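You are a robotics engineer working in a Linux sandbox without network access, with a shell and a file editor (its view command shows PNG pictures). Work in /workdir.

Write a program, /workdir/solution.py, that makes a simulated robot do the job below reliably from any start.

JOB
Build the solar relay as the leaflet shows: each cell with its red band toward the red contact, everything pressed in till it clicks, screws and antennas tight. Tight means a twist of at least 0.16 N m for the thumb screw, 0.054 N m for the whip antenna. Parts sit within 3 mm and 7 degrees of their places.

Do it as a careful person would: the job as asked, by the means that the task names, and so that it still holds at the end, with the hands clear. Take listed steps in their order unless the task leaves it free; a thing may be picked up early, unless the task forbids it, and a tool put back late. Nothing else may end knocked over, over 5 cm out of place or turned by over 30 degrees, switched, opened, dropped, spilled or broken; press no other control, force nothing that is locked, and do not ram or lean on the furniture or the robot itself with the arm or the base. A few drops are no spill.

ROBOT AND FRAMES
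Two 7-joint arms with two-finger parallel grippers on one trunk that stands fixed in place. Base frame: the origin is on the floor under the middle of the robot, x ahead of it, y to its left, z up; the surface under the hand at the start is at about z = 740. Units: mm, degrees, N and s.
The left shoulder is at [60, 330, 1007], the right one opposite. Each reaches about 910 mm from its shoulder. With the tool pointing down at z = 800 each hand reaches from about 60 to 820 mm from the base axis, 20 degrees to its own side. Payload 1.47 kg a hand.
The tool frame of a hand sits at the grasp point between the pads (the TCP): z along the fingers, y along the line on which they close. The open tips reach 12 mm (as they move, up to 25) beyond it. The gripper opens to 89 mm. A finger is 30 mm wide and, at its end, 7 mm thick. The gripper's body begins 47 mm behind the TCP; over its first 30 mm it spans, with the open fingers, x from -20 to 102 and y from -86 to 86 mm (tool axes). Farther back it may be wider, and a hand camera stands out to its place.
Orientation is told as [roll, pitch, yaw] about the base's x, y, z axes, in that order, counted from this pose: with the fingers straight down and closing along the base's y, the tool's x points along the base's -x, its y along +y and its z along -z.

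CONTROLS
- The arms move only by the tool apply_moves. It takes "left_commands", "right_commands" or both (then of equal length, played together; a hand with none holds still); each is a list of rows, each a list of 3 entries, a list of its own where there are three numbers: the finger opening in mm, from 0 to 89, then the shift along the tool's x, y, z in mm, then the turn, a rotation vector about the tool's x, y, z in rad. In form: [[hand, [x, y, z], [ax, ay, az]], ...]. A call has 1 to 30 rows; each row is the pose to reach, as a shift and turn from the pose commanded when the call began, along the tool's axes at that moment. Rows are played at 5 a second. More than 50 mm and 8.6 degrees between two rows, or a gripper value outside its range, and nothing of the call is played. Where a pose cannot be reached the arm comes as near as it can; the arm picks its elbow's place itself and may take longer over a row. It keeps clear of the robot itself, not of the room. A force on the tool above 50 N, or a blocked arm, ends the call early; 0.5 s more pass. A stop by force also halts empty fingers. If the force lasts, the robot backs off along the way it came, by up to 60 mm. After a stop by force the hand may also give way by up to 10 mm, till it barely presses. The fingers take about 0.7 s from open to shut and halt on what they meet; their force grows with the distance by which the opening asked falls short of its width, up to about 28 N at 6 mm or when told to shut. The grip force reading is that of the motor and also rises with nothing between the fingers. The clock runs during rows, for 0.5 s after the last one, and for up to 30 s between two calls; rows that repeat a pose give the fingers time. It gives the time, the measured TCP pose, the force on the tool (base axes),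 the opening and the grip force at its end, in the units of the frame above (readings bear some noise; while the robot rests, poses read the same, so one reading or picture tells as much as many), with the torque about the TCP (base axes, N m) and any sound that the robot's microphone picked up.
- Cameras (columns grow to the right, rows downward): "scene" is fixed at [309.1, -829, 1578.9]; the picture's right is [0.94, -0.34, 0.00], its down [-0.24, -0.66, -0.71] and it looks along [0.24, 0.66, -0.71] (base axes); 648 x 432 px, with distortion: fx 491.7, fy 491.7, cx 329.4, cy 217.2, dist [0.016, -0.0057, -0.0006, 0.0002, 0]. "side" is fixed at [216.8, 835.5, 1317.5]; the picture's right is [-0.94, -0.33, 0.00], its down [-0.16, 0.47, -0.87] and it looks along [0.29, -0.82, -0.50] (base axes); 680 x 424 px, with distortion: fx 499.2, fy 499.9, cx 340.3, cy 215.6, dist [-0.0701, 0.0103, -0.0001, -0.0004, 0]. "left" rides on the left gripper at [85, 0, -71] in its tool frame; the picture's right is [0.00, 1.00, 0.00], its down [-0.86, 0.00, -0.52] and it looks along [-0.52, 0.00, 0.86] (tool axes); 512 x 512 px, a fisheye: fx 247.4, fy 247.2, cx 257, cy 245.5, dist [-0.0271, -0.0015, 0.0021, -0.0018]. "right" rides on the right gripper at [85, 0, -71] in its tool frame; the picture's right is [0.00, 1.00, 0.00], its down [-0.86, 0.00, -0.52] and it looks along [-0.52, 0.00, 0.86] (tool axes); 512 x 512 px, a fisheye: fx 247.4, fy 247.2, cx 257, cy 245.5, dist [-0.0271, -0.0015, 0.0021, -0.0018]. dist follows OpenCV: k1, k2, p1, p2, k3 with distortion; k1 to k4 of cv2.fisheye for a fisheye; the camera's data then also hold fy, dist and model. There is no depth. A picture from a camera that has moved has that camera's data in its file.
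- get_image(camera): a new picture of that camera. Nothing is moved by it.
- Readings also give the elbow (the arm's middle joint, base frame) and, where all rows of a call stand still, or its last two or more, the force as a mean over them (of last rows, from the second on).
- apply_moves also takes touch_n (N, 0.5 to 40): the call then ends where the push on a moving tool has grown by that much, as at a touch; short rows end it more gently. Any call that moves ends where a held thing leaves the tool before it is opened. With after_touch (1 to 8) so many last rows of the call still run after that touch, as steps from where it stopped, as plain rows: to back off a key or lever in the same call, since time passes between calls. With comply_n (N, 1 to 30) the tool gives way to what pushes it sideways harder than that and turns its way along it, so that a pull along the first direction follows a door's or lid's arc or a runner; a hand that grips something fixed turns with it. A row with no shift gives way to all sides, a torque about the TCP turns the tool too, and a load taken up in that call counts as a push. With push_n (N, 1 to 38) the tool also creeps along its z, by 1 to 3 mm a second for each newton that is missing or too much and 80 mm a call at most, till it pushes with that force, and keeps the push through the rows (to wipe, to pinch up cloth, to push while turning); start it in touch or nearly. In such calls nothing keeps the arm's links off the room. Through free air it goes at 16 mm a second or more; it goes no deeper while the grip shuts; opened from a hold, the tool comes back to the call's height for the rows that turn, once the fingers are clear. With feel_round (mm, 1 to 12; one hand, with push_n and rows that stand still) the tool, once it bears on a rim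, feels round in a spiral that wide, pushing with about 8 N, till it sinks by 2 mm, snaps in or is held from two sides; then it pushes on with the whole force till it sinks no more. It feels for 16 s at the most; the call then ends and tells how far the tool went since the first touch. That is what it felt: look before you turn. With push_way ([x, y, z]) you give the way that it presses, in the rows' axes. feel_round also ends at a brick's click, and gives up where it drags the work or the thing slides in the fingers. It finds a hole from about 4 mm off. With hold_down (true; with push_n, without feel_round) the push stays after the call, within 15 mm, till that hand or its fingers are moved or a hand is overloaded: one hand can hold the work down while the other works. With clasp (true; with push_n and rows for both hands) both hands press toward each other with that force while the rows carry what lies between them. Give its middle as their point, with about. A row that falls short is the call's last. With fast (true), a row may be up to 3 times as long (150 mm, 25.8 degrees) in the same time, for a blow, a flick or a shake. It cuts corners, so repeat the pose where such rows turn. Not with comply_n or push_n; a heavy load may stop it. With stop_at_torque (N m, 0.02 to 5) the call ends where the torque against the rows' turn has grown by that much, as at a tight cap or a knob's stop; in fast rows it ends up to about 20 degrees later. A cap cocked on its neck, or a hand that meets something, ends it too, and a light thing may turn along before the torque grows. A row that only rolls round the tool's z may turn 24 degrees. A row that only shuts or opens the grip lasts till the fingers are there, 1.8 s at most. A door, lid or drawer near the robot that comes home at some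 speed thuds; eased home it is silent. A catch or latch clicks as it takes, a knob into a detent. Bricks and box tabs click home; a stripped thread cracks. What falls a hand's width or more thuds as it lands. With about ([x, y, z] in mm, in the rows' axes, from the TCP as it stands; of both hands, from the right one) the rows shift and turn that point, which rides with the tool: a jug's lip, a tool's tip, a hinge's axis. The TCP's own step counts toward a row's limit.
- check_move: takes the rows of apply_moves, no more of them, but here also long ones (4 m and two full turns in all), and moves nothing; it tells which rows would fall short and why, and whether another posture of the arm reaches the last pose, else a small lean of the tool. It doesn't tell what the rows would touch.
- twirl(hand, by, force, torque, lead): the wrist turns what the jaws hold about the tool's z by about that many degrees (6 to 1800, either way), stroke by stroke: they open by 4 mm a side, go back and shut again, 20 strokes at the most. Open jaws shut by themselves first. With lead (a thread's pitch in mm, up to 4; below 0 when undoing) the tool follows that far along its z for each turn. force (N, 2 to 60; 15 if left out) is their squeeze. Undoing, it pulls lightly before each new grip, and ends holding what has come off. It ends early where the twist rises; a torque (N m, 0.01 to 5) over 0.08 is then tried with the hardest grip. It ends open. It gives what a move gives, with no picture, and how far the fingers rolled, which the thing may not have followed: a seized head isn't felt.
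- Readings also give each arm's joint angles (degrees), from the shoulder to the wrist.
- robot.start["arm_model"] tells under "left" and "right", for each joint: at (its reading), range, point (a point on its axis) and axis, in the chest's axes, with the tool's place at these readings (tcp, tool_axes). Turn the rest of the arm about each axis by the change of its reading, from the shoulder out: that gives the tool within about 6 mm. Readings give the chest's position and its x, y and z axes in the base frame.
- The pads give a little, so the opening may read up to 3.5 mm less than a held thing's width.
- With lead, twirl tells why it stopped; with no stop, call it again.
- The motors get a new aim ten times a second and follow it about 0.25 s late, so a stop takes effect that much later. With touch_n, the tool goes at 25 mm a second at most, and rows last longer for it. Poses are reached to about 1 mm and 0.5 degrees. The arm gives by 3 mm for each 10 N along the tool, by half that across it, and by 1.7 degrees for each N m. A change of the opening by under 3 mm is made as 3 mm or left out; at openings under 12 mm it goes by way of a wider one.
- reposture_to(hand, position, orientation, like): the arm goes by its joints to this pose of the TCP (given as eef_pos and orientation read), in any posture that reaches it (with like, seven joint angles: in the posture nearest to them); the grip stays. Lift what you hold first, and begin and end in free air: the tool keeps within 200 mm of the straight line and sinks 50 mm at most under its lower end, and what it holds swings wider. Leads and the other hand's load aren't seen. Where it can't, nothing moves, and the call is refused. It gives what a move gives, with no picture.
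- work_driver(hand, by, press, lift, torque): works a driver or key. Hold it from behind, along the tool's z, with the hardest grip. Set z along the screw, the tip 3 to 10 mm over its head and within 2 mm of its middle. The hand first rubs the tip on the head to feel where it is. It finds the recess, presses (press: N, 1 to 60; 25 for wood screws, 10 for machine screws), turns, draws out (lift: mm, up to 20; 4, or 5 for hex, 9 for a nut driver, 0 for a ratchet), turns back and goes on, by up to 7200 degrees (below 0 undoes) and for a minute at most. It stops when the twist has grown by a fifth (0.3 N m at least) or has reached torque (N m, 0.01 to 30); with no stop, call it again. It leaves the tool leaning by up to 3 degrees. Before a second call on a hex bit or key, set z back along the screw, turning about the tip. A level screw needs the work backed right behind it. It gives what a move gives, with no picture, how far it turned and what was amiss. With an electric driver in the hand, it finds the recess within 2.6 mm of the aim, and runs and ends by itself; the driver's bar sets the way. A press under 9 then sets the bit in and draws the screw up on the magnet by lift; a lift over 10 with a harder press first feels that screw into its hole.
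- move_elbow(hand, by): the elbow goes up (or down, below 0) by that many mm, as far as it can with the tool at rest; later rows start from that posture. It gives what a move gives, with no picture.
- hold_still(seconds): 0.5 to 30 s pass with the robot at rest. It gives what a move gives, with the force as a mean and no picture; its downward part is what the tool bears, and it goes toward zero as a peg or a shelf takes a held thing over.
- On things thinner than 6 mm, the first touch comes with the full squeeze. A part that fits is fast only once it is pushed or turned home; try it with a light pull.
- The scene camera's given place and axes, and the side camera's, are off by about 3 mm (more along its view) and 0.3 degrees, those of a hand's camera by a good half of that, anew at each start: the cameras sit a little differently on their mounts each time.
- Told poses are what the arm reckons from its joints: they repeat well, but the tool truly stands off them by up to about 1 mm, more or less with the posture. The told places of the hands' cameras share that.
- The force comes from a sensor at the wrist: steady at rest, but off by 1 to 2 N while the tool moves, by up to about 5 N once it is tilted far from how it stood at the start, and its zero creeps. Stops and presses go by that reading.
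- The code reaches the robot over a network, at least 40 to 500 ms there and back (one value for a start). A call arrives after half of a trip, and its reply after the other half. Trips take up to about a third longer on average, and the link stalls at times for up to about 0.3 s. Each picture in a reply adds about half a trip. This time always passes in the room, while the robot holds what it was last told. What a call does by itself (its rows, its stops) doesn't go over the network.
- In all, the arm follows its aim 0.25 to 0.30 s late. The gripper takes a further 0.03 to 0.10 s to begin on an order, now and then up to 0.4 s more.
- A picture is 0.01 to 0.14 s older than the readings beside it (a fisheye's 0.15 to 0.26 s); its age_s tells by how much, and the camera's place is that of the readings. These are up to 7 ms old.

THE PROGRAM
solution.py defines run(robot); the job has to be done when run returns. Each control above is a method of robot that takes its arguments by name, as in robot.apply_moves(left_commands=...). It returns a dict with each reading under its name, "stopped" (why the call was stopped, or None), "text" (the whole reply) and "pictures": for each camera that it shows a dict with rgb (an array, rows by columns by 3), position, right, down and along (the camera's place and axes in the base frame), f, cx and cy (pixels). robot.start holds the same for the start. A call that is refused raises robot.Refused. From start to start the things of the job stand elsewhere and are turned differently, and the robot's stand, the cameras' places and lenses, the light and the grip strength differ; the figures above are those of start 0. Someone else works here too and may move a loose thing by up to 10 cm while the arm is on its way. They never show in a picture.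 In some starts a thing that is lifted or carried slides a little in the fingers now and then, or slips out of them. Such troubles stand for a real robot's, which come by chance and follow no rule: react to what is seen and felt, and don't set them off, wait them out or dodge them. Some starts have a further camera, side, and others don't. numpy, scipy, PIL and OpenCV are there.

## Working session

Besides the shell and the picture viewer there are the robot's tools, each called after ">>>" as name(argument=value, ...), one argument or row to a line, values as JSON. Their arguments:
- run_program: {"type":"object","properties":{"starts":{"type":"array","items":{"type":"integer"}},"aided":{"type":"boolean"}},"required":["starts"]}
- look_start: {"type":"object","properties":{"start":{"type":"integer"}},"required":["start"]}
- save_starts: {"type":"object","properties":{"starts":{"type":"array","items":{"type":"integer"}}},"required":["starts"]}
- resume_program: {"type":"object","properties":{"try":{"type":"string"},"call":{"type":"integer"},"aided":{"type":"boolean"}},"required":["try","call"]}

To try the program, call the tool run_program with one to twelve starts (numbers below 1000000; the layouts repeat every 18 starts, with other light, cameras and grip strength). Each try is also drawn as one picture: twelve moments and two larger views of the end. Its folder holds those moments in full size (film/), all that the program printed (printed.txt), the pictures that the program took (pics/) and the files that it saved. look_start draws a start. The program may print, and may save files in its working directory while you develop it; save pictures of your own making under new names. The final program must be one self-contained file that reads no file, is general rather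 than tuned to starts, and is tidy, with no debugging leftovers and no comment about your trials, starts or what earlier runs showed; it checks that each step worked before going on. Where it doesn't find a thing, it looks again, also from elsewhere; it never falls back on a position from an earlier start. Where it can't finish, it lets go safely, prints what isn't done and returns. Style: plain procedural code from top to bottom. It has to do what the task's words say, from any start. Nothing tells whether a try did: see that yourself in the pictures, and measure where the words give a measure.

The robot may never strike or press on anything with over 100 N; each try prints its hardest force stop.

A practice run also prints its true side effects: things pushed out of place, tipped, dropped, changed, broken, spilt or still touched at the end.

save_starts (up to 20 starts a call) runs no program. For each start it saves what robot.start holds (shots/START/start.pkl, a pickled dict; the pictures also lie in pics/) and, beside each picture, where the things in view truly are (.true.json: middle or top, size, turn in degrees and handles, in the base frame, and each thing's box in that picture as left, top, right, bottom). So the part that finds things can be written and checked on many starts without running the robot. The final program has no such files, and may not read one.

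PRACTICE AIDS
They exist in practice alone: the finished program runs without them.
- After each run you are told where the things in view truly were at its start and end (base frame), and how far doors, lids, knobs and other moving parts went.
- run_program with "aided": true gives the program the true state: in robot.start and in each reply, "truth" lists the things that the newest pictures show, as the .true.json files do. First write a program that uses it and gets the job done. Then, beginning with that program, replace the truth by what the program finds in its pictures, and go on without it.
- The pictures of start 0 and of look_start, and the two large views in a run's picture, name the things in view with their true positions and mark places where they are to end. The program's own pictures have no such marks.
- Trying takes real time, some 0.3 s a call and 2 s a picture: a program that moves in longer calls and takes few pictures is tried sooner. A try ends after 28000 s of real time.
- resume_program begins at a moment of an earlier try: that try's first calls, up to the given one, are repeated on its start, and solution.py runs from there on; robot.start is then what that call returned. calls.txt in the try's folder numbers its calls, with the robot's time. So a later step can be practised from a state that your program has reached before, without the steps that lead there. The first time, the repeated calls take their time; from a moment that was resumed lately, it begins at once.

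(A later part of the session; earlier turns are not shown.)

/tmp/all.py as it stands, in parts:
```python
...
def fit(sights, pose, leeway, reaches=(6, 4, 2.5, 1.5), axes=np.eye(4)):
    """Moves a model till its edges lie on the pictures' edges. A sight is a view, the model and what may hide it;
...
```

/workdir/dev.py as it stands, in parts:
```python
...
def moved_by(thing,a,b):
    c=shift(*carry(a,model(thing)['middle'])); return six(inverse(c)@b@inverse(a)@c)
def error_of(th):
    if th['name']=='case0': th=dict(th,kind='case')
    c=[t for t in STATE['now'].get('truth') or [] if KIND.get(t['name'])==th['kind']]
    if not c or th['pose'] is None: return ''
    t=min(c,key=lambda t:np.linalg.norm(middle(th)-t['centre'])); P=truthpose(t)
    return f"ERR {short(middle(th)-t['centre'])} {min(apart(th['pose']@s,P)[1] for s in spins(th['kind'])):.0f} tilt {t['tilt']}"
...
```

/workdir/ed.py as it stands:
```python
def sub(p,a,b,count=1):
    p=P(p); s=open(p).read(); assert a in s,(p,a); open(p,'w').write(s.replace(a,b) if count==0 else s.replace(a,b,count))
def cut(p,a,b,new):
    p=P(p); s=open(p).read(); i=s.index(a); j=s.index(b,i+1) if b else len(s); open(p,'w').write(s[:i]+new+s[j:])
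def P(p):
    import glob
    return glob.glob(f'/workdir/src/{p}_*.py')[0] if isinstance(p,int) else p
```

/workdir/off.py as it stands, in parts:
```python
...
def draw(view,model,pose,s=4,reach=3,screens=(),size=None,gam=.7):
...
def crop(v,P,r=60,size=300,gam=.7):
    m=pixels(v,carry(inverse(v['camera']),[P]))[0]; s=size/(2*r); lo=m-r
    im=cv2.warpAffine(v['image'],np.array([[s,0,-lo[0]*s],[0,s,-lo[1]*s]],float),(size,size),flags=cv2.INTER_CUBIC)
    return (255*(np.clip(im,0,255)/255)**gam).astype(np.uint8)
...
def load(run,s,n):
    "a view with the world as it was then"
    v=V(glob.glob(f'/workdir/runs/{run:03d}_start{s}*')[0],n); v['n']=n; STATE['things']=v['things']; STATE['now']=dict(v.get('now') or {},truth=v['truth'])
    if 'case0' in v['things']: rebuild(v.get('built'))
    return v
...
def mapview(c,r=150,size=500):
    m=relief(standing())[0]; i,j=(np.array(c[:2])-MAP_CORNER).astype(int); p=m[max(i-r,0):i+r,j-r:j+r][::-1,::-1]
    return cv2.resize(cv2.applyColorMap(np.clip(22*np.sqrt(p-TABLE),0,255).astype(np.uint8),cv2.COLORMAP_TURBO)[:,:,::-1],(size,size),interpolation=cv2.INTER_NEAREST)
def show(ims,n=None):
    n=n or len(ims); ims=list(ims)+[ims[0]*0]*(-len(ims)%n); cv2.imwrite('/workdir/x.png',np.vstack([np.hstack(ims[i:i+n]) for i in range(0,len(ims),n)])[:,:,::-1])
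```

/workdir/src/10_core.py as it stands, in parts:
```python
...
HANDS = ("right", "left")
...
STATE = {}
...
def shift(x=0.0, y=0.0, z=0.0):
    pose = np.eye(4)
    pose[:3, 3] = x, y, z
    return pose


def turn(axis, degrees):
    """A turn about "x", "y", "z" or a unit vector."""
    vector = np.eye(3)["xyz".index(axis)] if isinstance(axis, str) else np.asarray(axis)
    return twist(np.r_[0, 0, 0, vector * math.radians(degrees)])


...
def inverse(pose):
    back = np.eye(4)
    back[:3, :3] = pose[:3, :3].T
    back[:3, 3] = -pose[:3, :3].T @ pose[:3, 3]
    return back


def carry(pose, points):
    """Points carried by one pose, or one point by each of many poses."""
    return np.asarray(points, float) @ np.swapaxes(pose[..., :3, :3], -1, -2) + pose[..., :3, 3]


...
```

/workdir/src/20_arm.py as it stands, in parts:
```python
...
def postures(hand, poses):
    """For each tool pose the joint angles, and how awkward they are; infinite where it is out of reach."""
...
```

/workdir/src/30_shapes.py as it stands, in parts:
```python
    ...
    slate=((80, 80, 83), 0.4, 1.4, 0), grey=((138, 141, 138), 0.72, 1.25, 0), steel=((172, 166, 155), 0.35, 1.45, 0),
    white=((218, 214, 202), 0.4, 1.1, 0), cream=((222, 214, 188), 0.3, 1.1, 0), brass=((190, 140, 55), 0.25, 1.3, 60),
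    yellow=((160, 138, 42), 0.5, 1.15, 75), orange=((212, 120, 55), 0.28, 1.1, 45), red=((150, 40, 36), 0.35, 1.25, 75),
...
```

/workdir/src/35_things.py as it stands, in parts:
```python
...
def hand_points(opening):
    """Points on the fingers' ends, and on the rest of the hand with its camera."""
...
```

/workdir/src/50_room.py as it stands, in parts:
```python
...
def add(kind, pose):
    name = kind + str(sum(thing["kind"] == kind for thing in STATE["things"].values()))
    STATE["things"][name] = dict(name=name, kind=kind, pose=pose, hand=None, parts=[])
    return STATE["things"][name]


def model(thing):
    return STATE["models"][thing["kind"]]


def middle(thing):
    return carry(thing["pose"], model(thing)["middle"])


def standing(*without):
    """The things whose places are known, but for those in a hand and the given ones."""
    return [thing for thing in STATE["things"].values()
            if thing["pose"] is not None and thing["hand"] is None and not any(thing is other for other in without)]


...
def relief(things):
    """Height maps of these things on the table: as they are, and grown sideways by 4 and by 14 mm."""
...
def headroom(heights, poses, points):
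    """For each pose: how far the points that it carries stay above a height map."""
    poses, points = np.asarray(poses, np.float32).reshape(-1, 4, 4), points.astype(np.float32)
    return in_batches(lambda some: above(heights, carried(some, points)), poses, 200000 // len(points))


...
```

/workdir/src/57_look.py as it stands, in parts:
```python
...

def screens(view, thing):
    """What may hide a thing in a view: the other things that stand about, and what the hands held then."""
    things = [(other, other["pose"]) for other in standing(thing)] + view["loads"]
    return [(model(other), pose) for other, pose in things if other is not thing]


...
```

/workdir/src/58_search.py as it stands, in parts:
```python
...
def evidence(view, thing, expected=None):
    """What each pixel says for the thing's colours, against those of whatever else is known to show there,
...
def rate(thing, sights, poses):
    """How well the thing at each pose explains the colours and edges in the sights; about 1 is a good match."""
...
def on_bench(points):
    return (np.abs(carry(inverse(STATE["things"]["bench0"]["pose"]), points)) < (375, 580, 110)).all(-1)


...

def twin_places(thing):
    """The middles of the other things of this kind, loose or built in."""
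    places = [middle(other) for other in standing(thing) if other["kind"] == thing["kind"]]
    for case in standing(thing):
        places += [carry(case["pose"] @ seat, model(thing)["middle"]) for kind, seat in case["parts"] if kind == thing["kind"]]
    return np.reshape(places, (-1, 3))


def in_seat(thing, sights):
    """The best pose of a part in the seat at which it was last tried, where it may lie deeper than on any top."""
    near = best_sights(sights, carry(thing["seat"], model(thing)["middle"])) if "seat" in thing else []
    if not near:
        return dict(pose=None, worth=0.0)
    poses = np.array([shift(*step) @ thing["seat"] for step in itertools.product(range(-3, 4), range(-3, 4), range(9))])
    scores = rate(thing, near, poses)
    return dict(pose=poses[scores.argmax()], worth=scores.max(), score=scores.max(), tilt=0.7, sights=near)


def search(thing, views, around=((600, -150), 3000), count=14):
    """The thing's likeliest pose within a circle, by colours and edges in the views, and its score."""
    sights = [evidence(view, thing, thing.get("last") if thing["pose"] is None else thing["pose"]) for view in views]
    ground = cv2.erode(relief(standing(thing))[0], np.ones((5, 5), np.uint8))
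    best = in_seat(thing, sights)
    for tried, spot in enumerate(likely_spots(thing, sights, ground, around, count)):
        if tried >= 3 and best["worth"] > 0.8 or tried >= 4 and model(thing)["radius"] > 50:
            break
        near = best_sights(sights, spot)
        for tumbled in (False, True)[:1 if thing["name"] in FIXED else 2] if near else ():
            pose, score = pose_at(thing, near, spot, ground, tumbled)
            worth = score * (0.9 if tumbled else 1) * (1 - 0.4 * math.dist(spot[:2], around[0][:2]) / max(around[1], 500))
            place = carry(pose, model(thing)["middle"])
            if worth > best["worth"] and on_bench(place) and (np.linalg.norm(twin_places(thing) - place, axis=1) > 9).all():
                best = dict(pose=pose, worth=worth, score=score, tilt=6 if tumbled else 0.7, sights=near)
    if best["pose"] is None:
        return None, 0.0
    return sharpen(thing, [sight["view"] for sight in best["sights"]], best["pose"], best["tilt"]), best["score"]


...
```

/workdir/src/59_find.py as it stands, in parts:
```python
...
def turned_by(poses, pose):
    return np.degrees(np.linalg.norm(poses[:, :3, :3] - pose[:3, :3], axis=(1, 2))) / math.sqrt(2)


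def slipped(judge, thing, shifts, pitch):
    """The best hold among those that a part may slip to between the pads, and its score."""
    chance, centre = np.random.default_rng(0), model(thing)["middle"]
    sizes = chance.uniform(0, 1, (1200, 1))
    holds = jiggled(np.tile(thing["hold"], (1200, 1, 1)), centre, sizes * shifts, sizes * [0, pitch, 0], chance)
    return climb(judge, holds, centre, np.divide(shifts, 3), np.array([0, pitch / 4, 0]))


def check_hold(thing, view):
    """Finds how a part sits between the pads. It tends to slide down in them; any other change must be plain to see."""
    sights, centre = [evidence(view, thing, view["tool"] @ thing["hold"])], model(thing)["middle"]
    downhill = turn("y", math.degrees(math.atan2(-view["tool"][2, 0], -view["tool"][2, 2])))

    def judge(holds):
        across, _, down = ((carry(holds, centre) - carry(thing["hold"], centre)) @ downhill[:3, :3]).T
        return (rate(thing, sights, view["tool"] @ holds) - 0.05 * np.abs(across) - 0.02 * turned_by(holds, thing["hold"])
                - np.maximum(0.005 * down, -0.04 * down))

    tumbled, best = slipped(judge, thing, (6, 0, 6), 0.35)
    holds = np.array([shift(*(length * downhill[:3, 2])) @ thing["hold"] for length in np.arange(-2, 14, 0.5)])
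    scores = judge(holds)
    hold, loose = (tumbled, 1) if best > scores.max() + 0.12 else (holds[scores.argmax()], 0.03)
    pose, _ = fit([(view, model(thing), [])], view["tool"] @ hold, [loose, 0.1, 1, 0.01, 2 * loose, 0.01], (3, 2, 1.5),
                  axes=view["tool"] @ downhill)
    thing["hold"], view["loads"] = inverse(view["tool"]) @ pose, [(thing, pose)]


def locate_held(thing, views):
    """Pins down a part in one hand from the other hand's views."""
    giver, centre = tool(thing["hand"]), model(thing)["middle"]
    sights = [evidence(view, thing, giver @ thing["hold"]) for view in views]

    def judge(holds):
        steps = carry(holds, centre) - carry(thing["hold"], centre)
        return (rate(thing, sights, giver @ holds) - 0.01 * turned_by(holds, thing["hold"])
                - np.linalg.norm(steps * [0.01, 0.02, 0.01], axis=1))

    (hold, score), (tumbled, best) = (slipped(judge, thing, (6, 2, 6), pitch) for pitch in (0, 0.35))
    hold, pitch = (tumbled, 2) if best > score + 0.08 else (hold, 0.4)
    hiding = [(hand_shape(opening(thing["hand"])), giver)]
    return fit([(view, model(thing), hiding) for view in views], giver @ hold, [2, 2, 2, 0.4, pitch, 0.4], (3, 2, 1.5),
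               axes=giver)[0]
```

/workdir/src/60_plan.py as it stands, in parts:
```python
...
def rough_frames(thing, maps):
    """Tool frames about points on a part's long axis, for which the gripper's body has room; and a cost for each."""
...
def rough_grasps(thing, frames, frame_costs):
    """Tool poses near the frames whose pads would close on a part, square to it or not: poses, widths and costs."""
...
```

```bash
cd /workdir && grep -v '^$' runs/029_start21/printed.txt | awk '/^fuse/{p=1} /^cell/{p=0} p' | grep -v '  case #' | cut -c1-150 | head -70; echo;  grep -v '^$' runs/029_start21/printed.txt | awk '/^keeper/{p=1} /^lid/{p=0} p' | grep -v '  case #' | cut -c1-150 | head -40; grep 'search #12 keeper' runs/029_start{21,34}/printed.txt
```

```text
fuse0 right cost 8.7 lean 0 w 19 at [433.8 -10.7 743] PASS t 324.8 call 152 cpu 111
   search #38 fuse0 1.63 [0.8 -0.2 0.4 0 0 -0.6] up [0 1 0] ERR [0.5 -0.9 0.4] 0 tilt 90
   shut 18.8 [-0.1 0.5 -0.2] F [-0.2 -0.1 0.6] open 18.8 t 345.1
   pass #40 [1.3 -1.1 1.8 0 0 0] ERR [-0.7 1.2 -0.6] 45 tilt 45
   shut 6.0 [0.3 0.2 0.8] F [0.3 0 0.1] open 6.0 t 365.7
   hold #41 [0 0 -0.3 0 0 0] ERR [0.1 0.1 0.2] 1 tilt 0
     >> apply_moves stopped in row 2 (left hand): the held thing left the tool
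Trouble: the fuse0 slipped out of the fingers
   search #43 fuse0 0.73 [485 -184.4 768.9] up [0.7 -0.1 -0.7] ERR [-4 2.6 7.9] 91 tilt 133
fuse0 right cost -0.5 lean 24 w 28 at [485 -184.4 769] ROUGH t 391.8 call 185 cpu 123
   search #45 fuse0 0.64 [5.6 -3.4 -1.9 -7.1 21.7 3.5] up [-0.4 0.2 -0.9] ERR [1.6 -0.8 6.1] 77 tilt 133
fuse0 right cost -0.1 lean 0 w 14 at [490.6 -187.8 768.2] ROUGH t 411.1 call 190 cpu 127
   search #47 fuse0 0.67 [-1.9 0 -4.1 38.5 -71.2 -12.7] up [1 0 0.2] ERR [-0.3 -0.7 3.2] 111 tilt 133
fuse0 right cost 58.1 lean 7 w 6 at [488.7 -187.7 765.1]  t 426.4 call 196 cpu 130
   search #49 fuse0 0.64 [3.5 1.1 2 -6.9 11 1.8] up [1 0 0] ERR [3.1 0.3 6.1] 117 tilt 133
fuse0 right cost -0.2 lean 0 w 8 at [492.1 -186.7 764.5] ROUGH t 436.4 call 201 cpu 135
   search #51 fuse0 0.69 [-1.8 -1.1 0.2 7.6 -8 1.9] up [1 0 0.2] ERR [1.4 -0.8 3.7] 111 tilt 133
fuse0 right cost 58.7 lean 9 w 6 at [490.4 -187.8 764.9]  t 449.9 call 206 cpu 137
   search #53 fuse0 0.63 [0.5 0.8 2.6 -42.9 64 4.2] up [-0.4 0.1 -0.9] ERR [1.9 0 6.5] 84 tilt 133
fuse0 left cost 0.1 lean 8 w 10 at [490.9 -187 768.3] ROUGH t 459.5 call 211 cpu 142
   search #55 fuse0 0.72 [-1.7 -0.3 0.8 14.4 -22 -3.1] up [-0.8 0.1 -0.6] ERR [0.2 -0.4 8.1] 93 tilt 133
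fuse0 right cost -0.1 lean 0 w 28 at [489.2 -187.4 768.9] ROUGH t 476.9 call 218 cpu 147
   search #57 fuse0 0.53 [0.7 -0.4 -2.8 51.6 -41.1 -25.8] up [-0.8 0.5 0.4] ERR [0.9 -0.7 5.1] 126 tilt 133
fuse0 right cost 32.7 lean 32 w 6 at [489.9 -187.7 765.8]  t 496.1 call 225 cpu 149
   search #59 fuse0 0.69 [2.1 3.3 -0.9 -23.2 37.1 13.7] up [-0.8 0.4 -0.4] ERR [2.9 2.6 3.9] 98 tilt 133
Trouble: the fuse does not come to lie well
fuse0 right cost 0.3 lean 24 w 26 at [491.9 -184.4 766.4] ROUGH t 510.4 call 231 cpu 154
   search #61 fuse0 0.66 [-2.8 -4.2 -0.3 -22.1 9.3 22.3] up [-0.7 0.2 -0.7] ERR [0.1 -1.6 5.2] 89 tilt 133
fuse0 left cost -0.3 lean 16 w 10 at [489.1 -188.6 769.1] ROUGH t 522.7 call 236 cpu 159
   near #63 case0 [-0.4 1.5 0.5]
   search #63 fuse0 0.75 [-0.8 1.6 -1.4 -4.5 0 0] up [0.7 -0.1 -0.7] ERR [-0.7 0 6.6] 91 tilt 133
   shut 6.0 [0.7 -0.4 0.1] F [-0.1 0.2 0.8] open 6.0 t 551.3
   touch [1 -0.1 12.8] F [0.3 0.1 0.6] open 6.0 t 559.6
   search #65 fuse0 0.90 [370.4 31.3 750.5] up [-0.1 0 -1] ERR [0.4 0.3 0.5] 90 tilt 180
fuse0 left cost 11.1 lean 30 w 19 at [370.4 31.3 750.7] PASS t 567.2 call 259 cpu 163
   search #67 fuse0 1.17 [-0.7 0.5 -1.5 -4.1 5.8 0.2] up [0 0 -1] ERR [-0.3 0.7 -0.8] 90 tilt 180
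   shut 19.2 [0.2 0.5 0.6] F [0.1 -0.3 -0.2] open 19.2 t 583.4
     REFUSED reposture_to was refused: it found no way there; nothing moved [14.6 17.2 0 133.5 92.5 65.5 -148.6] from [43.1 29.8 1.4 104.8 -1.6 75.8 -
   pass #69 [2 -1.1 1 0 0 0] ERR [0.5 -0.6 0.2] 170 tilt 80
   shut 18.8 [0 0.1 -0.3] F [-0.2 -0.4 0.7] open 18.8 t 607.9
     REFUSED reposture_to was refused: it found no way there; nothing moved [13.9 5.2 0 130.9 4.3 53.3 17.1] from [8.2 18.4 5.9 132.9 91.2 64.7 -149.6
   hold #70 [-0.2 0 -0.1 0 1 0] ERR [0.3 -0.5 -0.2] 1 tilt 1
   hold #71 [0 0 0 0 0 0] ERR [0.8 -1.3 0.4] 0 tilt 1
   over lean 10 [0.4 0.7 8.9] F [1 0.9 0.3] open 18.8 t 631.4
   touch [0.4 0.4 7.4] F [0.9 -0.2 -0.1] open 18.8 t 632.8
   press 11  [-0.1 0.2 5.4] F [3 1.9 10.1] open 18.8 t 635.1
     >> apply_moves heard: snap
   press 20  [-0.3 0.3 0.1] F [2.1 -1.2 20.1] open 18.8 t 637.4
   press 1  [0.2 0.6 0] F [0.9 -0.3 0.5] open 18.8 t 639.7
   seen #72 ERR [0.3 -0.6 0.1] 1 tilt 1

keeper0 left cost 2.7 lean 10 w 13 at [730 23.3 746.1]  t 831.8 call 393 cpu 206
   search #94 keeper0 1.78 [-0.8 0.9 0 90.1 6.8 0.3] up [0 -1 0] ERR [-0.9 0.2 0] 90 tilt 0
keeper0 left cost 57.8 lean 10 w 12 at [729.1 24.2 746.5] STOP t 845.8 call 398 cpu 209
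   search #96 keeper0 1.80 [0.2 0 0 -89.7 -7.3 0.1] up [0 0 1] ERR [-0.7 0.2 0.5] 1 tilt 0
keeper0 left cost 2.7 lean 10 w 13 at [729.3 24.2 746.1]  t 854.8 call 403 cpu 210
   search #98 keeper0 1.90 [0 0.2 0.6 0 0 -0.6] up [0 0 1] ERR [-0.7 0.5 0.7] 0 tilt 0
   shut 13.2 [-0.1 0.3 -0.3] F [0.4 -0.9 -0.2] open 13.2 t 868.8
   hold #99 [-0.4 0 0.7 0 -1.2 0] ERR [0.4 -0.5 -1.3] 1 tilt 0
   hold #100 [0 0 -0.2 0 0 0] ERR [-0.3 -1.1 -0.1] 1 tilt 1
   over lean 11 [0.1 0.2 11.6] F [0.1 0.1 0.1] open 13.2 t 884.0
   touch [0.3 0 1.1] F [-0.3 -0.7 0.8] open 13.2 t 886.4
     >> apply_moves heard: snap
   press 19  [-0.4 0.1 -0.5] F [1.8 -2.1 18.4] open 13.2 t 888.7
   press 1  [0 -0.2 -0.6] F [-3.2 4.7 4.7] open 13.2 t 891.0
   seen #101 ERR [0.1 -0.3 -0.5] 1 tilt 0
keeper1 left cost 0.4 lean 0 w 13 at [718.7 210.3 746.1]  t 894.2 call 426 cpu 219
   search #103 keeper1 1.85 [0.7 -0.1 0.7 0.2 -0.2 -0.2] up [0 0 1] ERR [-0.6 0.2 0.8] 1 tilt 0
   shut 12.8 [0.3 0.2 0.2] F [-0.2 -0.2 -0.2] open 12.8 t 919.9
     >> reposture_to stopped (left hand): the held thing left the tool
Trouble: the keeper1 slipped out of the fingers
   search #105 keeper1 1.56 [573.4 -79.4 747] up [0 0 1] ERR [0.4 -0.4 1] 0 tilt 0
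keeper1 right cost 0.9 lean 0 w 13 at [573.4 -79.4 746.1]  t 935.4 call 446 cpu 222
   search #107 keeper1 0.72 [0.4 -0.1 12.9 -24.2 3.8 -0.5] up [-0.4 0 0.9] ERR [37.8 25.5 13] 24 tilt 0
Trouble: the keeper1 is not where it was
   search #109 keeper1 1.67 [536.8 -106 747] up [0 0 1] ERR [0.8 -1 1] 0 tilt 0
keeper1 left cost 4.7 lean 0 w 62 at [536.8 -106 746.1]  t 954.9 call 456 cpu 225
   search #111 keeper1 1.97 [0 1 0.7 0.1 -0.1 0.5] up [0 0 1] ERR [0.9 0 0.7] 1 tilt 0
   shut 62.0 [-0.4 0.2 0.2] F [0.1 0.2 0.4] open 62.0 t 981.1
   hold #112 [0 0 0.6 0 0 0] ERR [-0.6 -0.1 -0.4] 0 tilt 0
   hold #113 [0 0 -0.3 0 0 0] ERR [-1.3 -0.9 0.3] 0 tilt 0
   over lean 0 [-0.2 -0.5 12.6] F [-0.2 -0.4 0] open 62.0 t 997.7
   touch [0.1 -0.3 6.3] F [0 0.4 0.2] open 62.0 t 999.6
   press 11  [-0.8 0.8 0.8] F [1.1 -2.6 9.9] open 62.0 t 1002.0
     >> apply_moves heard: snap
   press 20  [-0.8 0.9 -0.4] F [1 -0.8 19.2] open 62.0 t 1004.2
   press 1  [-0.4 0.5 -0.3] F [-3.5 3.7 3.8] open 62.0 t 1006.5
   seen #114 ERR [-1.2 0 -0.4] 0 tilt 0
runs/029_start21/printed.txt:   search #12 keeper0 1.55 [729.3 24.1 745.6] up [0 0 1] ERR [-0.7 0.1 -0.4] 0 tilt 0
runs/029_start21/printed.txt:   search #12 keeper1 1.42 [718.7 210.3 746] up [0 0 1] ERR [-1.3 0.3 0] 1 tilt 0
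runs/029_start34/printed.txt:   search #12 keeper0 1.69 [515.8 275.1 747.3] up [0 0 1] ERR [0.8 0.1 1.3] 0 tilt 0
runs/029_start34/printed.txt:   search #12 keeper1 1.64 [794.5 173.5 745.9] up [0 1 0] ERR [1.5 -0.5 -0.1] 90 tilt 0
```

```bash
cd /workdir && cp -r src src_bak2 && cat > t10.py <<'E'
from off import *
v39=load(29,18,39); v=load(29,18,40); STATE.update(v['extra']); STATE['now'].update(v['now'])
th=STATE['things']['fuse0']; t=time.time()
P,s=old_search(th,[v39,v],(carry(th['last'],model(th)['middle']),200)); print(s,time.time()-t)
th['pose']=P; print(error_of(th)); c=STATE['things']['case0']['pose']; print((inverse(c)@P).round(2), carry(inverse(c)@P,model(th)['corners']).round(1))
maps=relief(standing(th))
fr,fc=rough_frames(th,maps); print(len(fr))
for hand in HANDS:
    near=np.isfinite(postures(hand,fr@shift(z=-30))[1]); poses,widths,costs=rough_grasps(th,fr[near],fc[near]); print(hand,near.sum(),len(poses))
    for gap in (7,4,2):
        room=np.zeros(len(poses))
        for w in np.unique(widths):
            f=np.r_[hand_points(round(w+gap))[0],hand_points(round(w))[0]]
            room[widths==w]=headroom(maps[0],poses[widths==w],f)
        print(gap,np.sort(room)[::-1][:10].round(1))
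show([draw(x,model(th),P,size=400) for x in (v39,v)]+[crop(x,middle(th),70,400) for x in (v39,v)]+[mapview(middle(th),50,400)],5)
E
OMP_NUM_THREADS=1 python t10.py
```

```text
0.8701814582335654 3.201439380645752
ERR [-0.7 0.7 1.1] 101 tilt 134
[[-6.100e-01  5.100e-01 -6.100e-01 -4.080e+01]
 [ 3.200e-01  8.600e-01  3.900e-01 -3.704e+01]
 [ 7.200e-01  4.000e-02 -6.900e-01  2.449e+01]
 [ 0.000e+00  0.000e+00  0.000e+00  1.000e+00]] [[-36.7 -40.9  18.6]
 [-46.4 -35.7  30.2]
 [-44.9 -33.1  30.4]
 [-35.2 -38.3  18.8]
 [-41.3 -38.   13.5]
 [-51.  -32.8  25.1]
 [-49.5 -30.2  25.2]
 [-39.8 -35.4  13.6]
 [-41.1 -39.8  12.3]
 [-52.7 -33.6  26.1]
 [-49.6 -28.4  26.3]
 [-38.1 -34.6  12.6]
 [-48.8 -34.9   3.7]
 [-60.3 -28.7  17.5]
 [-57.3 -23.5  17.7]
 [-45.7 -29.7   4. ]]
2346
right 1865 10521
7 [-1.2 -3.8 -4.1 -4.1 -4.7 -4.9 -5.5 -5.7 -5.9 -5.9]
4 [-0.7 -3.8 -4.  -4.1 -4.7 -4.9 -5.5 -5.7 -5.9 -5.9]
2 [-0.4 -3.8 -4.  -4.1 -4.7 -4.9 -5.4 -5.5 -5.7 -5.9]
left 1622 9433
7 [-1.2 -6.4 -6.5 -7.3 -7.6 -7.6 -7.7 -8.3 -8.4 -8.4]
4 [-0.7 -6.4 -6.7 -7.3 -7.6 -7.7 -7.9 -8.3 -8.4 -8.4]
2 [-0.4 -5.4 -6.4 -6.5 -7.3 -7.6 -7.7 -7.9 -8.3 -8.4]
```

View /workdir/x.png

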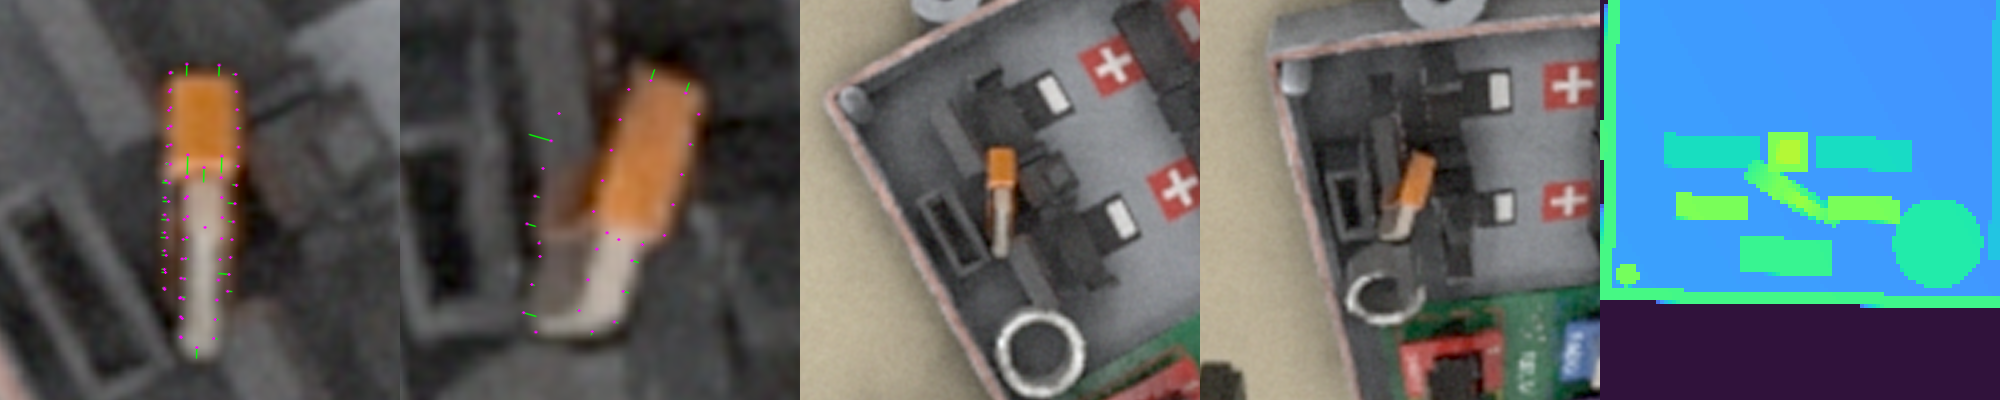

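```bash
cd /workdir && cat > t10.py <<'E'
from off import *
for s,n,name in ((18,37,'fuse0'),(21,41,'fuse0'),(21,125,'screw0')):
    v=load(29,s,n); STATE.update(v['extra']); STATE['now'].update(v['now'])
    th=STATE['things'][name]
    sights=[evidence(v,th,v['tool']@th['hold'])]
    holds=np.array([shift(z=z)@th['hold'] for z in np.arange(-3,14,1.)])
    print(rate(th,sights,v['tool']@holds).round(2))
    g=sights[0]['view']['grain'].copy(); sights[0]['view']['grain']*=0
    print(rate(th,sights,v['tool']@holds).round(2)); sights[0]['view']['grain']=g
a=th['hold']; old_check_hold(th,v); print(moved_by(th,a,th['hold']))
v0=load(29,21,124); t0=STATE['things']['screw0']
show([draw(v,model(th),v['tool']@a,size=500),draw(v,model(th),v['tool']@th['hold'],size=500),draw(v0,model(th),v0['tool']@a,size=500)])
E
OMP_NUM_THREADS=1 python t10.py; grep -h ' hold #' runs/02[689]_*/printed.txt | grep ERR | awk '{gsub(/[\[\]]/,""); dx=$3;dz=$5;p=$7; ez=$12; a=$13; if (p>2||p<-2||dz>2||dz<-1.9||ez>2.5||ez<-2.5) print}' | head -70;  grep -h ' hold #' runs/02[689]_*/printed.txt | wc -l
```

```text
[-0.15 -0.03 -0.03 -0.13 -0.19 -0.21 -0.13 -0.08 -0.08 -0.07 -0.08 -0.09
 -0.04 -0.03 -0.02  0.01 -0.  ]
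[-0.19 -0.17 -0.17 -0.19 -0.18 -0.18 -0.18 -0.17 -0.18 -0.19 -0.2  -0.21
 -0.18 -0.16 -0.15 -0.15 -0.13]
[-0.2  -0.1  -0.02 -0.   -0.08 -0.17 -0.16 -0.15 -0.13 -0.15 -0.15 -0.16
 -0.13 -0.12 -0.12 -0.09 -0.1 ]
[-0.19 -0.15 -0.13 -0.12 -0.15 -0.17 -0.18 -0.18 -0.18 -0.2  -0.22 -0.22
 -0.21 -0.22 -0.22 -0.21 -0.21]
[0.41 0.51 0.7  0.79 0.81 0.73 0.6  0.45 0.31 0.26 0.25 0.26 0.21 0.24
 0.31 0.25 0.21]
[0.3  0.34 0.43 0.47 0.46 0.43 0.4  0.35 0.28 0.2  0.14 0.13 0.11 0.12
 0.12 0.07 0.04]
[-0.2  0.   3.  -0.   5.2  0. ]
   hold #98 0 0 -0.1 0 0 0 ERR -6 2.9 -3.8 4 tilt 19
   hold #99 -0.1 0 0.4 0 8.5 0 ERR -6.3 3.7 -4.5 9 tilt 18
   hold #107 0 0 -2.1 0 0 0 ERR 0.4 -0.1 2.3 7 tilt 1
   hold #89 0 0 1.2 0 5.2 0 ERR 0.4 0.3 -0.8 6 tilt 0
   hold #110 -6.7 0 11.7 0 0 0 ERR 1 -0.3 11.7 2 tilt 0
   hold #95 0 0 1.1 0 5.4 0 ERR -0.4 -0.6 -2.2 9 tilt 0
   hold #25 -0.6 0 -0.3 0 -2.5 0 ERR 0.4 0.2 0.1 2 tilt 0
   hold #30 0.3 0 -1.8 0 0 0 ERR 1 -0.7 2.7 1 tilt 1
   hold #95 0 0 -1.9 0 0 0 ERR 0.7 -1.1 2.9 4 tilt 0
   hold #29 -0.2 0 -0.5 0 -5.3 0 ERR 0.5 -0.8 1.4 5 tilt 1
   hold #99 0 0 -2.7 0 0 0 ERR 1.2 -0.7 1.8 1 tilt 1
   hold #43 0 0 -0.1 0 0 0 ERR -0.3 0 2.6 1 tilt 20
   hold #90 -0.1 0 1.2 0 6.5 0 ERR 0.1 1.1 -2.1 7 tilt 0
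   hold #100 0 0 -0.1 0 0 0 ERR 0.8 0.7 3.8 7 tilt 0
   hold #114 0 0 -0.6 0 0 0 ERR 1.2 -0.5 2.6 4 tilt 1
   hold #100 0 0 -0.5 0 0 0 ERR -1.4 7.8 -3.4 4 tilt 31
   hold #101 0 0 -0.1 0 0 0 ERR -1 8.8 -2.7 4 tilt 31
   hold #110 0 0 0.8 0 0 0 ERR -1.4 11.9 -5.6 5 tilt 42
   hold #111 0 0 0.1 0 0 0 ERR 0.3 12.4 -5.4 5 tilt 42
   hold #20 0 0 -2.8 0 0 0 ERR 1.2 1.8 2.3 0 tilt 0
   hold #21 0 0 -1 0 0 0 ERR 0.9 1.4 3.9 0 tilt 0
   hold #45 0 0 -2.1 0 0 0 ERR 0.5 2.4 3 1 tilt 9
   hold #46 0 0 -0.1 0 0 0 ERR 1.5 1.8 3.3 0 tilt 10
   hold #68 -0.3 0 -2.5 0 0.4 0 ERR 1 1.8 2.1 0 tilt 0
   hold #93 0 0 -1.4 0 0 0 ERR 1.5 1.8 3 7 tilt 1
   hold #31 -0.6 0 -0.4 0 -5.8 0 ERR 0.4 0.1 2.7 6 tilt 0
   hold #37 0 0 11.5 0 0 0 ERR -0.2 0.5 -12.3 0 tilt 1
   hold #38 0 0 6.5 0 0 0 ERR 0.7 0.2 -17.9 0 tilt 1
   hold #45 0 0 -0.2 0 0 0 ERR 0.8 -1.1 3 1 tilt 0
   hold #58 0 0 -2.6 0 0 0 ERR -0.8 -0.9 2.6 4 tilt 1
   hold #68 0 0 -2 0 0 0 ERR -0.5 0.6 1.4 1 tilt 1
   hold #117 0 0 3.8 0 0 0 ERR 0.7 -1.1 0.2 0 tilt 0
   hold #125 -0.2 0 3 0 5.2 0 ERR -0.2 -1.6 -1.4 8 tilt 2
   hold #20 -1 0 0.8 0 -2.5 0 ERR -1.2 0.7 0.5 2 tilt 0
   hold #99 0 0 -2.1 0 0 0 ERR 0 0.5 1.8 7 tilt 0
   hold #49 0 0 -2 0 0 0 ERR -0.1 -1.3 1.8 1 tilt 16
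   hold #50 0 0 -0.1 0 0 0 ERR 0.5 -1.8 3.2 0 tilt 15
   hold #57 0 0 0 0 0 0 ERR -1 -0.4 -3.1 90 tilt 180
   hold #93 0 0 -2 0 0 0 ERR 0.2 -0.7 -0.1 3 tilt 0
639
```

View /workdir/x.png

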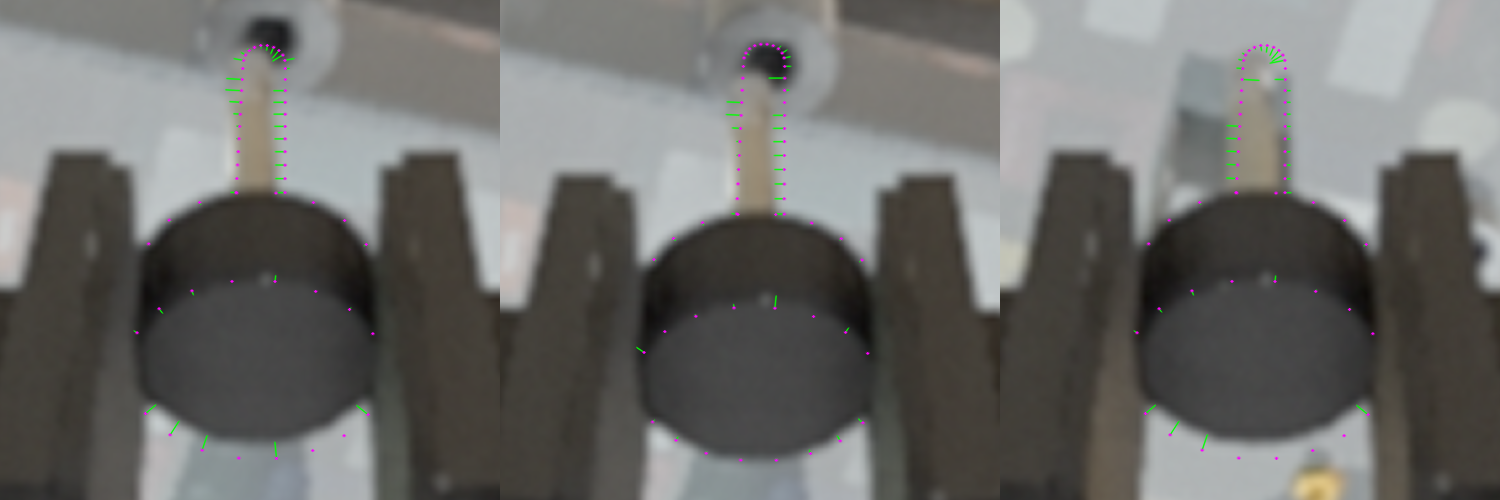

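```bash
cd /workdir && grep -l 'hold #110 \[-6.7' runs/02[689]_*/printed.txt; grep -h -B8 -A8 'hold #110 \[-6.7' runs/02[689]_*/printed.txt | cut -c1-140; grep -B6 -A3 'hold #99 \[-0.1 0 0.4 0 8.5' runs/02[689]_*/printed.txt | cut -c1-170
```

```text
runs/026_start6/printed.txt
   press 10  [-0.6 1.1 3.6] F [4.3 -5.1 8.8] open 56.0 t 1534.4
     >> apply_moves heard: snap
   press 18  [0 0.8 1.7] F [-4.2 4.1 18.8] open 56.0 t 1537.0
   press 1  [0.1 0.8 1.8] F [3.4 -2.5 1.5] open 56.0 t 1539.5
   seen #107 
vent0 right cost 6.6 lean 30 w 18 at [847.8 -475.6 749] STOP t 1543.5 call 523 cpu 281
   search #109 vent0 1.49 [0 -0.6 -0.1 -0.1 0 -0.2] up [0 0 1] ERR [-0.3 -0.2 -0.1] 6 tilt 0
   shut [0 0.5 0.4] F [0 -0.3 -0.2] open 18.8 t 1571.4
   hold #110 [-6.7 0 11.7 0 0 0] ERR [1 -0.3 11.7] 2 tilt 0
     >> apply_moves stopped in row 1 (right hand): the held thing left the tool
Trouble: the vent0 slipped out of the fingers
   search #112 vent0 1.54 [389.9 55.8 749.8] up [0 0 1] ERR [-0.1 -0.2 0.8] 0 tilt 0
vent0 right cost 1.5 lean 0 w 18 at [389.9 55.8 749]  t 1599.3 call 547 cpu 284
   search #114 vent0 1.49 [0 0.2 0.2 0.1 0 4] up [0 0 1] ERR [0 -0.1 0.2] 4 tilt 0
   shut [0.2 0.3 0] F [0.3 0.1 0] open 18.3 t 1625.2
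   hold #115 [0 0 -0.8 0 0 0] ERR [-0.1 0.3 0.4] 4 tilt 1
   case #115 [1.1 -0.1 -0.6 0.2 -0.1 0.3] ERR [0.8 0.4 -0.1] 1 tilt 0
runs/026_start12/printed.txt-   search #95 screw0 0.90 [-1.6 6.5 0.7 17.2 5.7 -3.2] up [-0.2 0.2 1] ERR [-1.5 6.9 -0.4] 18 tilt 0
runs/026_start12/printed.txt-screw0 right cost 0.7 lean 18 w 23 at [648.5 -133.1 783.6]  t 917.3 call 456 cpu 277
runs/026_start12/printed.txt-   search #97 screw0 0.89 [-2.5 -2.5 -2.7 -3.5 0.9 7.8] up [-0.3 0 1] ERR [-4 4.4 -3] 17 tilt 0
runs/026_start12/printed.txt-   shut [-0.5 0.4 0.7] F [-1.4 0.9 2.2] open 24.6 t 935.1
runs/026_start12/printed.txt-   hold #98 [0 0 -0.1 0 0 0] ERR [-6 2.9 -3.8] 4 tilt 19
runs/026_start12/printed.txt-   case #98 [-0.3 -0.7 -0.4 -0.1 0.1 -0.5] ERR [1.2 -0.3 -0.2] 0 tilt 0
runs/026_start12/printed.txt:   hold #99 [-0.1 0 0.4 0 8.5 0] ERR [-6.3 3.7 -4.5] 9 tilt 18
runs/026_start12/printed.txt-   case #99 [0 -0.2 0.3 -0.2 0.1 0.1] ERR [1.2 -0.1 0.1] 1 tilt 0
runs/026_start12/printed.txt-   over lean 8 [-0.4 0.4 38.9] F [0.5 0 -0.4] open 24.2 t 947.1
runs/026_start12/printed.txt-   touch [0.8 -0.7 9.7] F [0.5 -0.4 0.4] open 24.2 t 951.4
```

```bash
cd /workdir && cat > t10.py <<'E'
from ed import *
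sub(30,'white=((218, 214, 202), 0.4, 1.1, 0), cream=((222, 214, 188), 0.3, 1.1, 0)','white=((218, 214, 202), 0.4, 1.2, 0), cream=((222, 214, 188), 0.3, 1.22, 0)')
# hold check
cut(59,'def check_hold','def locate_held','''def check_hold(thing, view):
    """Finds how a part sits between the pads. It may slide down a little; any other change must be plain to see."""
    sights, centre = [evidence(view, thing, view["tool"] @ thing["hold"])], model(thing)["middle"]
    downhill = turn("y", math.degrees(math.atan2(-view["tool"][2, 0], -view["tool"][2, 2])))

    def judge(holds):
        across, _, down = ((carry(holds, centre) - carry(thing["hold"], centre)) @ downhill[:3, :3]).T
        return (rate(thing, sights, view["tool"] @ holds) - 0.05 * np.abs(across) - 0.02 * turned_by(holds, thing["hold"])
                - np.maximum(np.minimum(0.04 * down, 0.1 + 0.01 * down), -0.06 * down))

    tumbled, best = slipped(judge, thing, (6, 0, 6), 0.35)
    holds = np.array([shift(*(length * downhill[:3, 2])) @ thing["hold"] for length in np.arange(-2, 14, 0.5)])
    scores = judge(holds)
    hold, loose = (tumbled, 1) if best > scores.max() + 0.3 else (holds[scores.argmax()], 0.03)
    pose, _ = fit([(view, model(thing), [])], view["tool"] @ hold, [loose, 0.1, 1, 0.01, 2 * loose, 0.01], (3, 2, 1.5),
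                  axes=view["tool"] @ downhill)
    thing["hold"], view["loads"] = inverse(view["tool"]) @ pose, [(thing, pose)]


''')
# twins and false finds
sub(57,'''    """What may hide a thing in a view: the other things that stand about, and what the hands held then."""
    things = [(other, other["pose"]) for other in standing(thing)] + view["loads"]
    return [(model(other), pose) for other, pose in things if other is not thing]
''','''    """What may hide a thing in a view: its twins, the other things that stand about, and what the hands held then."""
    things = [(other, other["pose"]) for other in standing(thing)] + view["loads"]
    return ([(model(thing), pose) for pose in built_twins(thing)]
            + [(model(other), pose) for other, pose in things if other is not thing])
''')
sub(57,'def screens(view, thing):','''def built_twins(thing):
    """The poses of the things of the same kind that are built in already."""
    return [case["pose"] @ seat for case in standing(thing) for kind, seat in case["parts"] if kind == thing["kind"]]


def screens(view, thing):''')
cut(58,'def twin_places','def in_seat','''def trust(thing, pose):
    """How far a find counts: not at all off the bench or on a twin, and little where the fingers found nothing."""
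    twins = built_twins(thing) + [other["pose"] for other in standing(thing) if other["kind"] == thing["kind"]]
    place, *taken = (carry(each, model(thing)["middle"]) for each in [pose] + twins)
    if not on_bench(place) or any(math.dist(place[:2], other[:2]) < 9 for other in taken):
        return 0.0
    return 0.6 ** sum(math.dist(place, other) < 20 for other in thing["misses"])


''')
sub(58,'''            worth = score * (0.9 if tumbled else 1) * (1 - 0.4 * math.dist(spot[:2], around[0][:2]) / max(around[1], 500))
            place = carry(pose, model(thing)["middle"])
            if worth > best["worth"] and on_bench(place) and (np.linalg.norm(twin_places(thing) - place, axis=1) > 9).all():
''','''            remote = math.dist(spot[:2], around[0][:2]) / max(around[1], 500)
            worth = score * (0.9 if tumbled else 1) * (1 - 0.4 * remote) * trust(thing, pose)
            if worth > best["worth"]:
''')
sub(58,'count=14):','count=30):')
sub(50,'hand=None, parts=[])','hand=None, parts=[], misses=[])')
E
python t10.py; grep -n "layers\b\|owners" src/58_search.py
```

```text
39:    view["layers"] = {}
51:    layers = [np.full((256, 256), 5000, np.float32)]
54:        if key not in view["layers"]:
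55:            view["layers"][key] = layer(view, shown, pose).astype(np.float16)
56:        layers.append(view["layers"][key])
57:    owners, depth = np.argmin(layers, 0), np.where(view["blind"], 0, np.min(layers, 0))
58:    owners[view["blind"]] = 0
60:    owners, depth, usual = doubled(owners), doubled(depth), np.empty((512, 512), np.float32)
61:    for owner in np.flatnonzero(np.bincount(owners.ravel())):
62:        own = view["bins"][(owners == owner) & others]
64:        usual[owners == owner] = counts.ravel()[view["bins"][owners == owner]] / (len(own) + 30) + 2e-6
```

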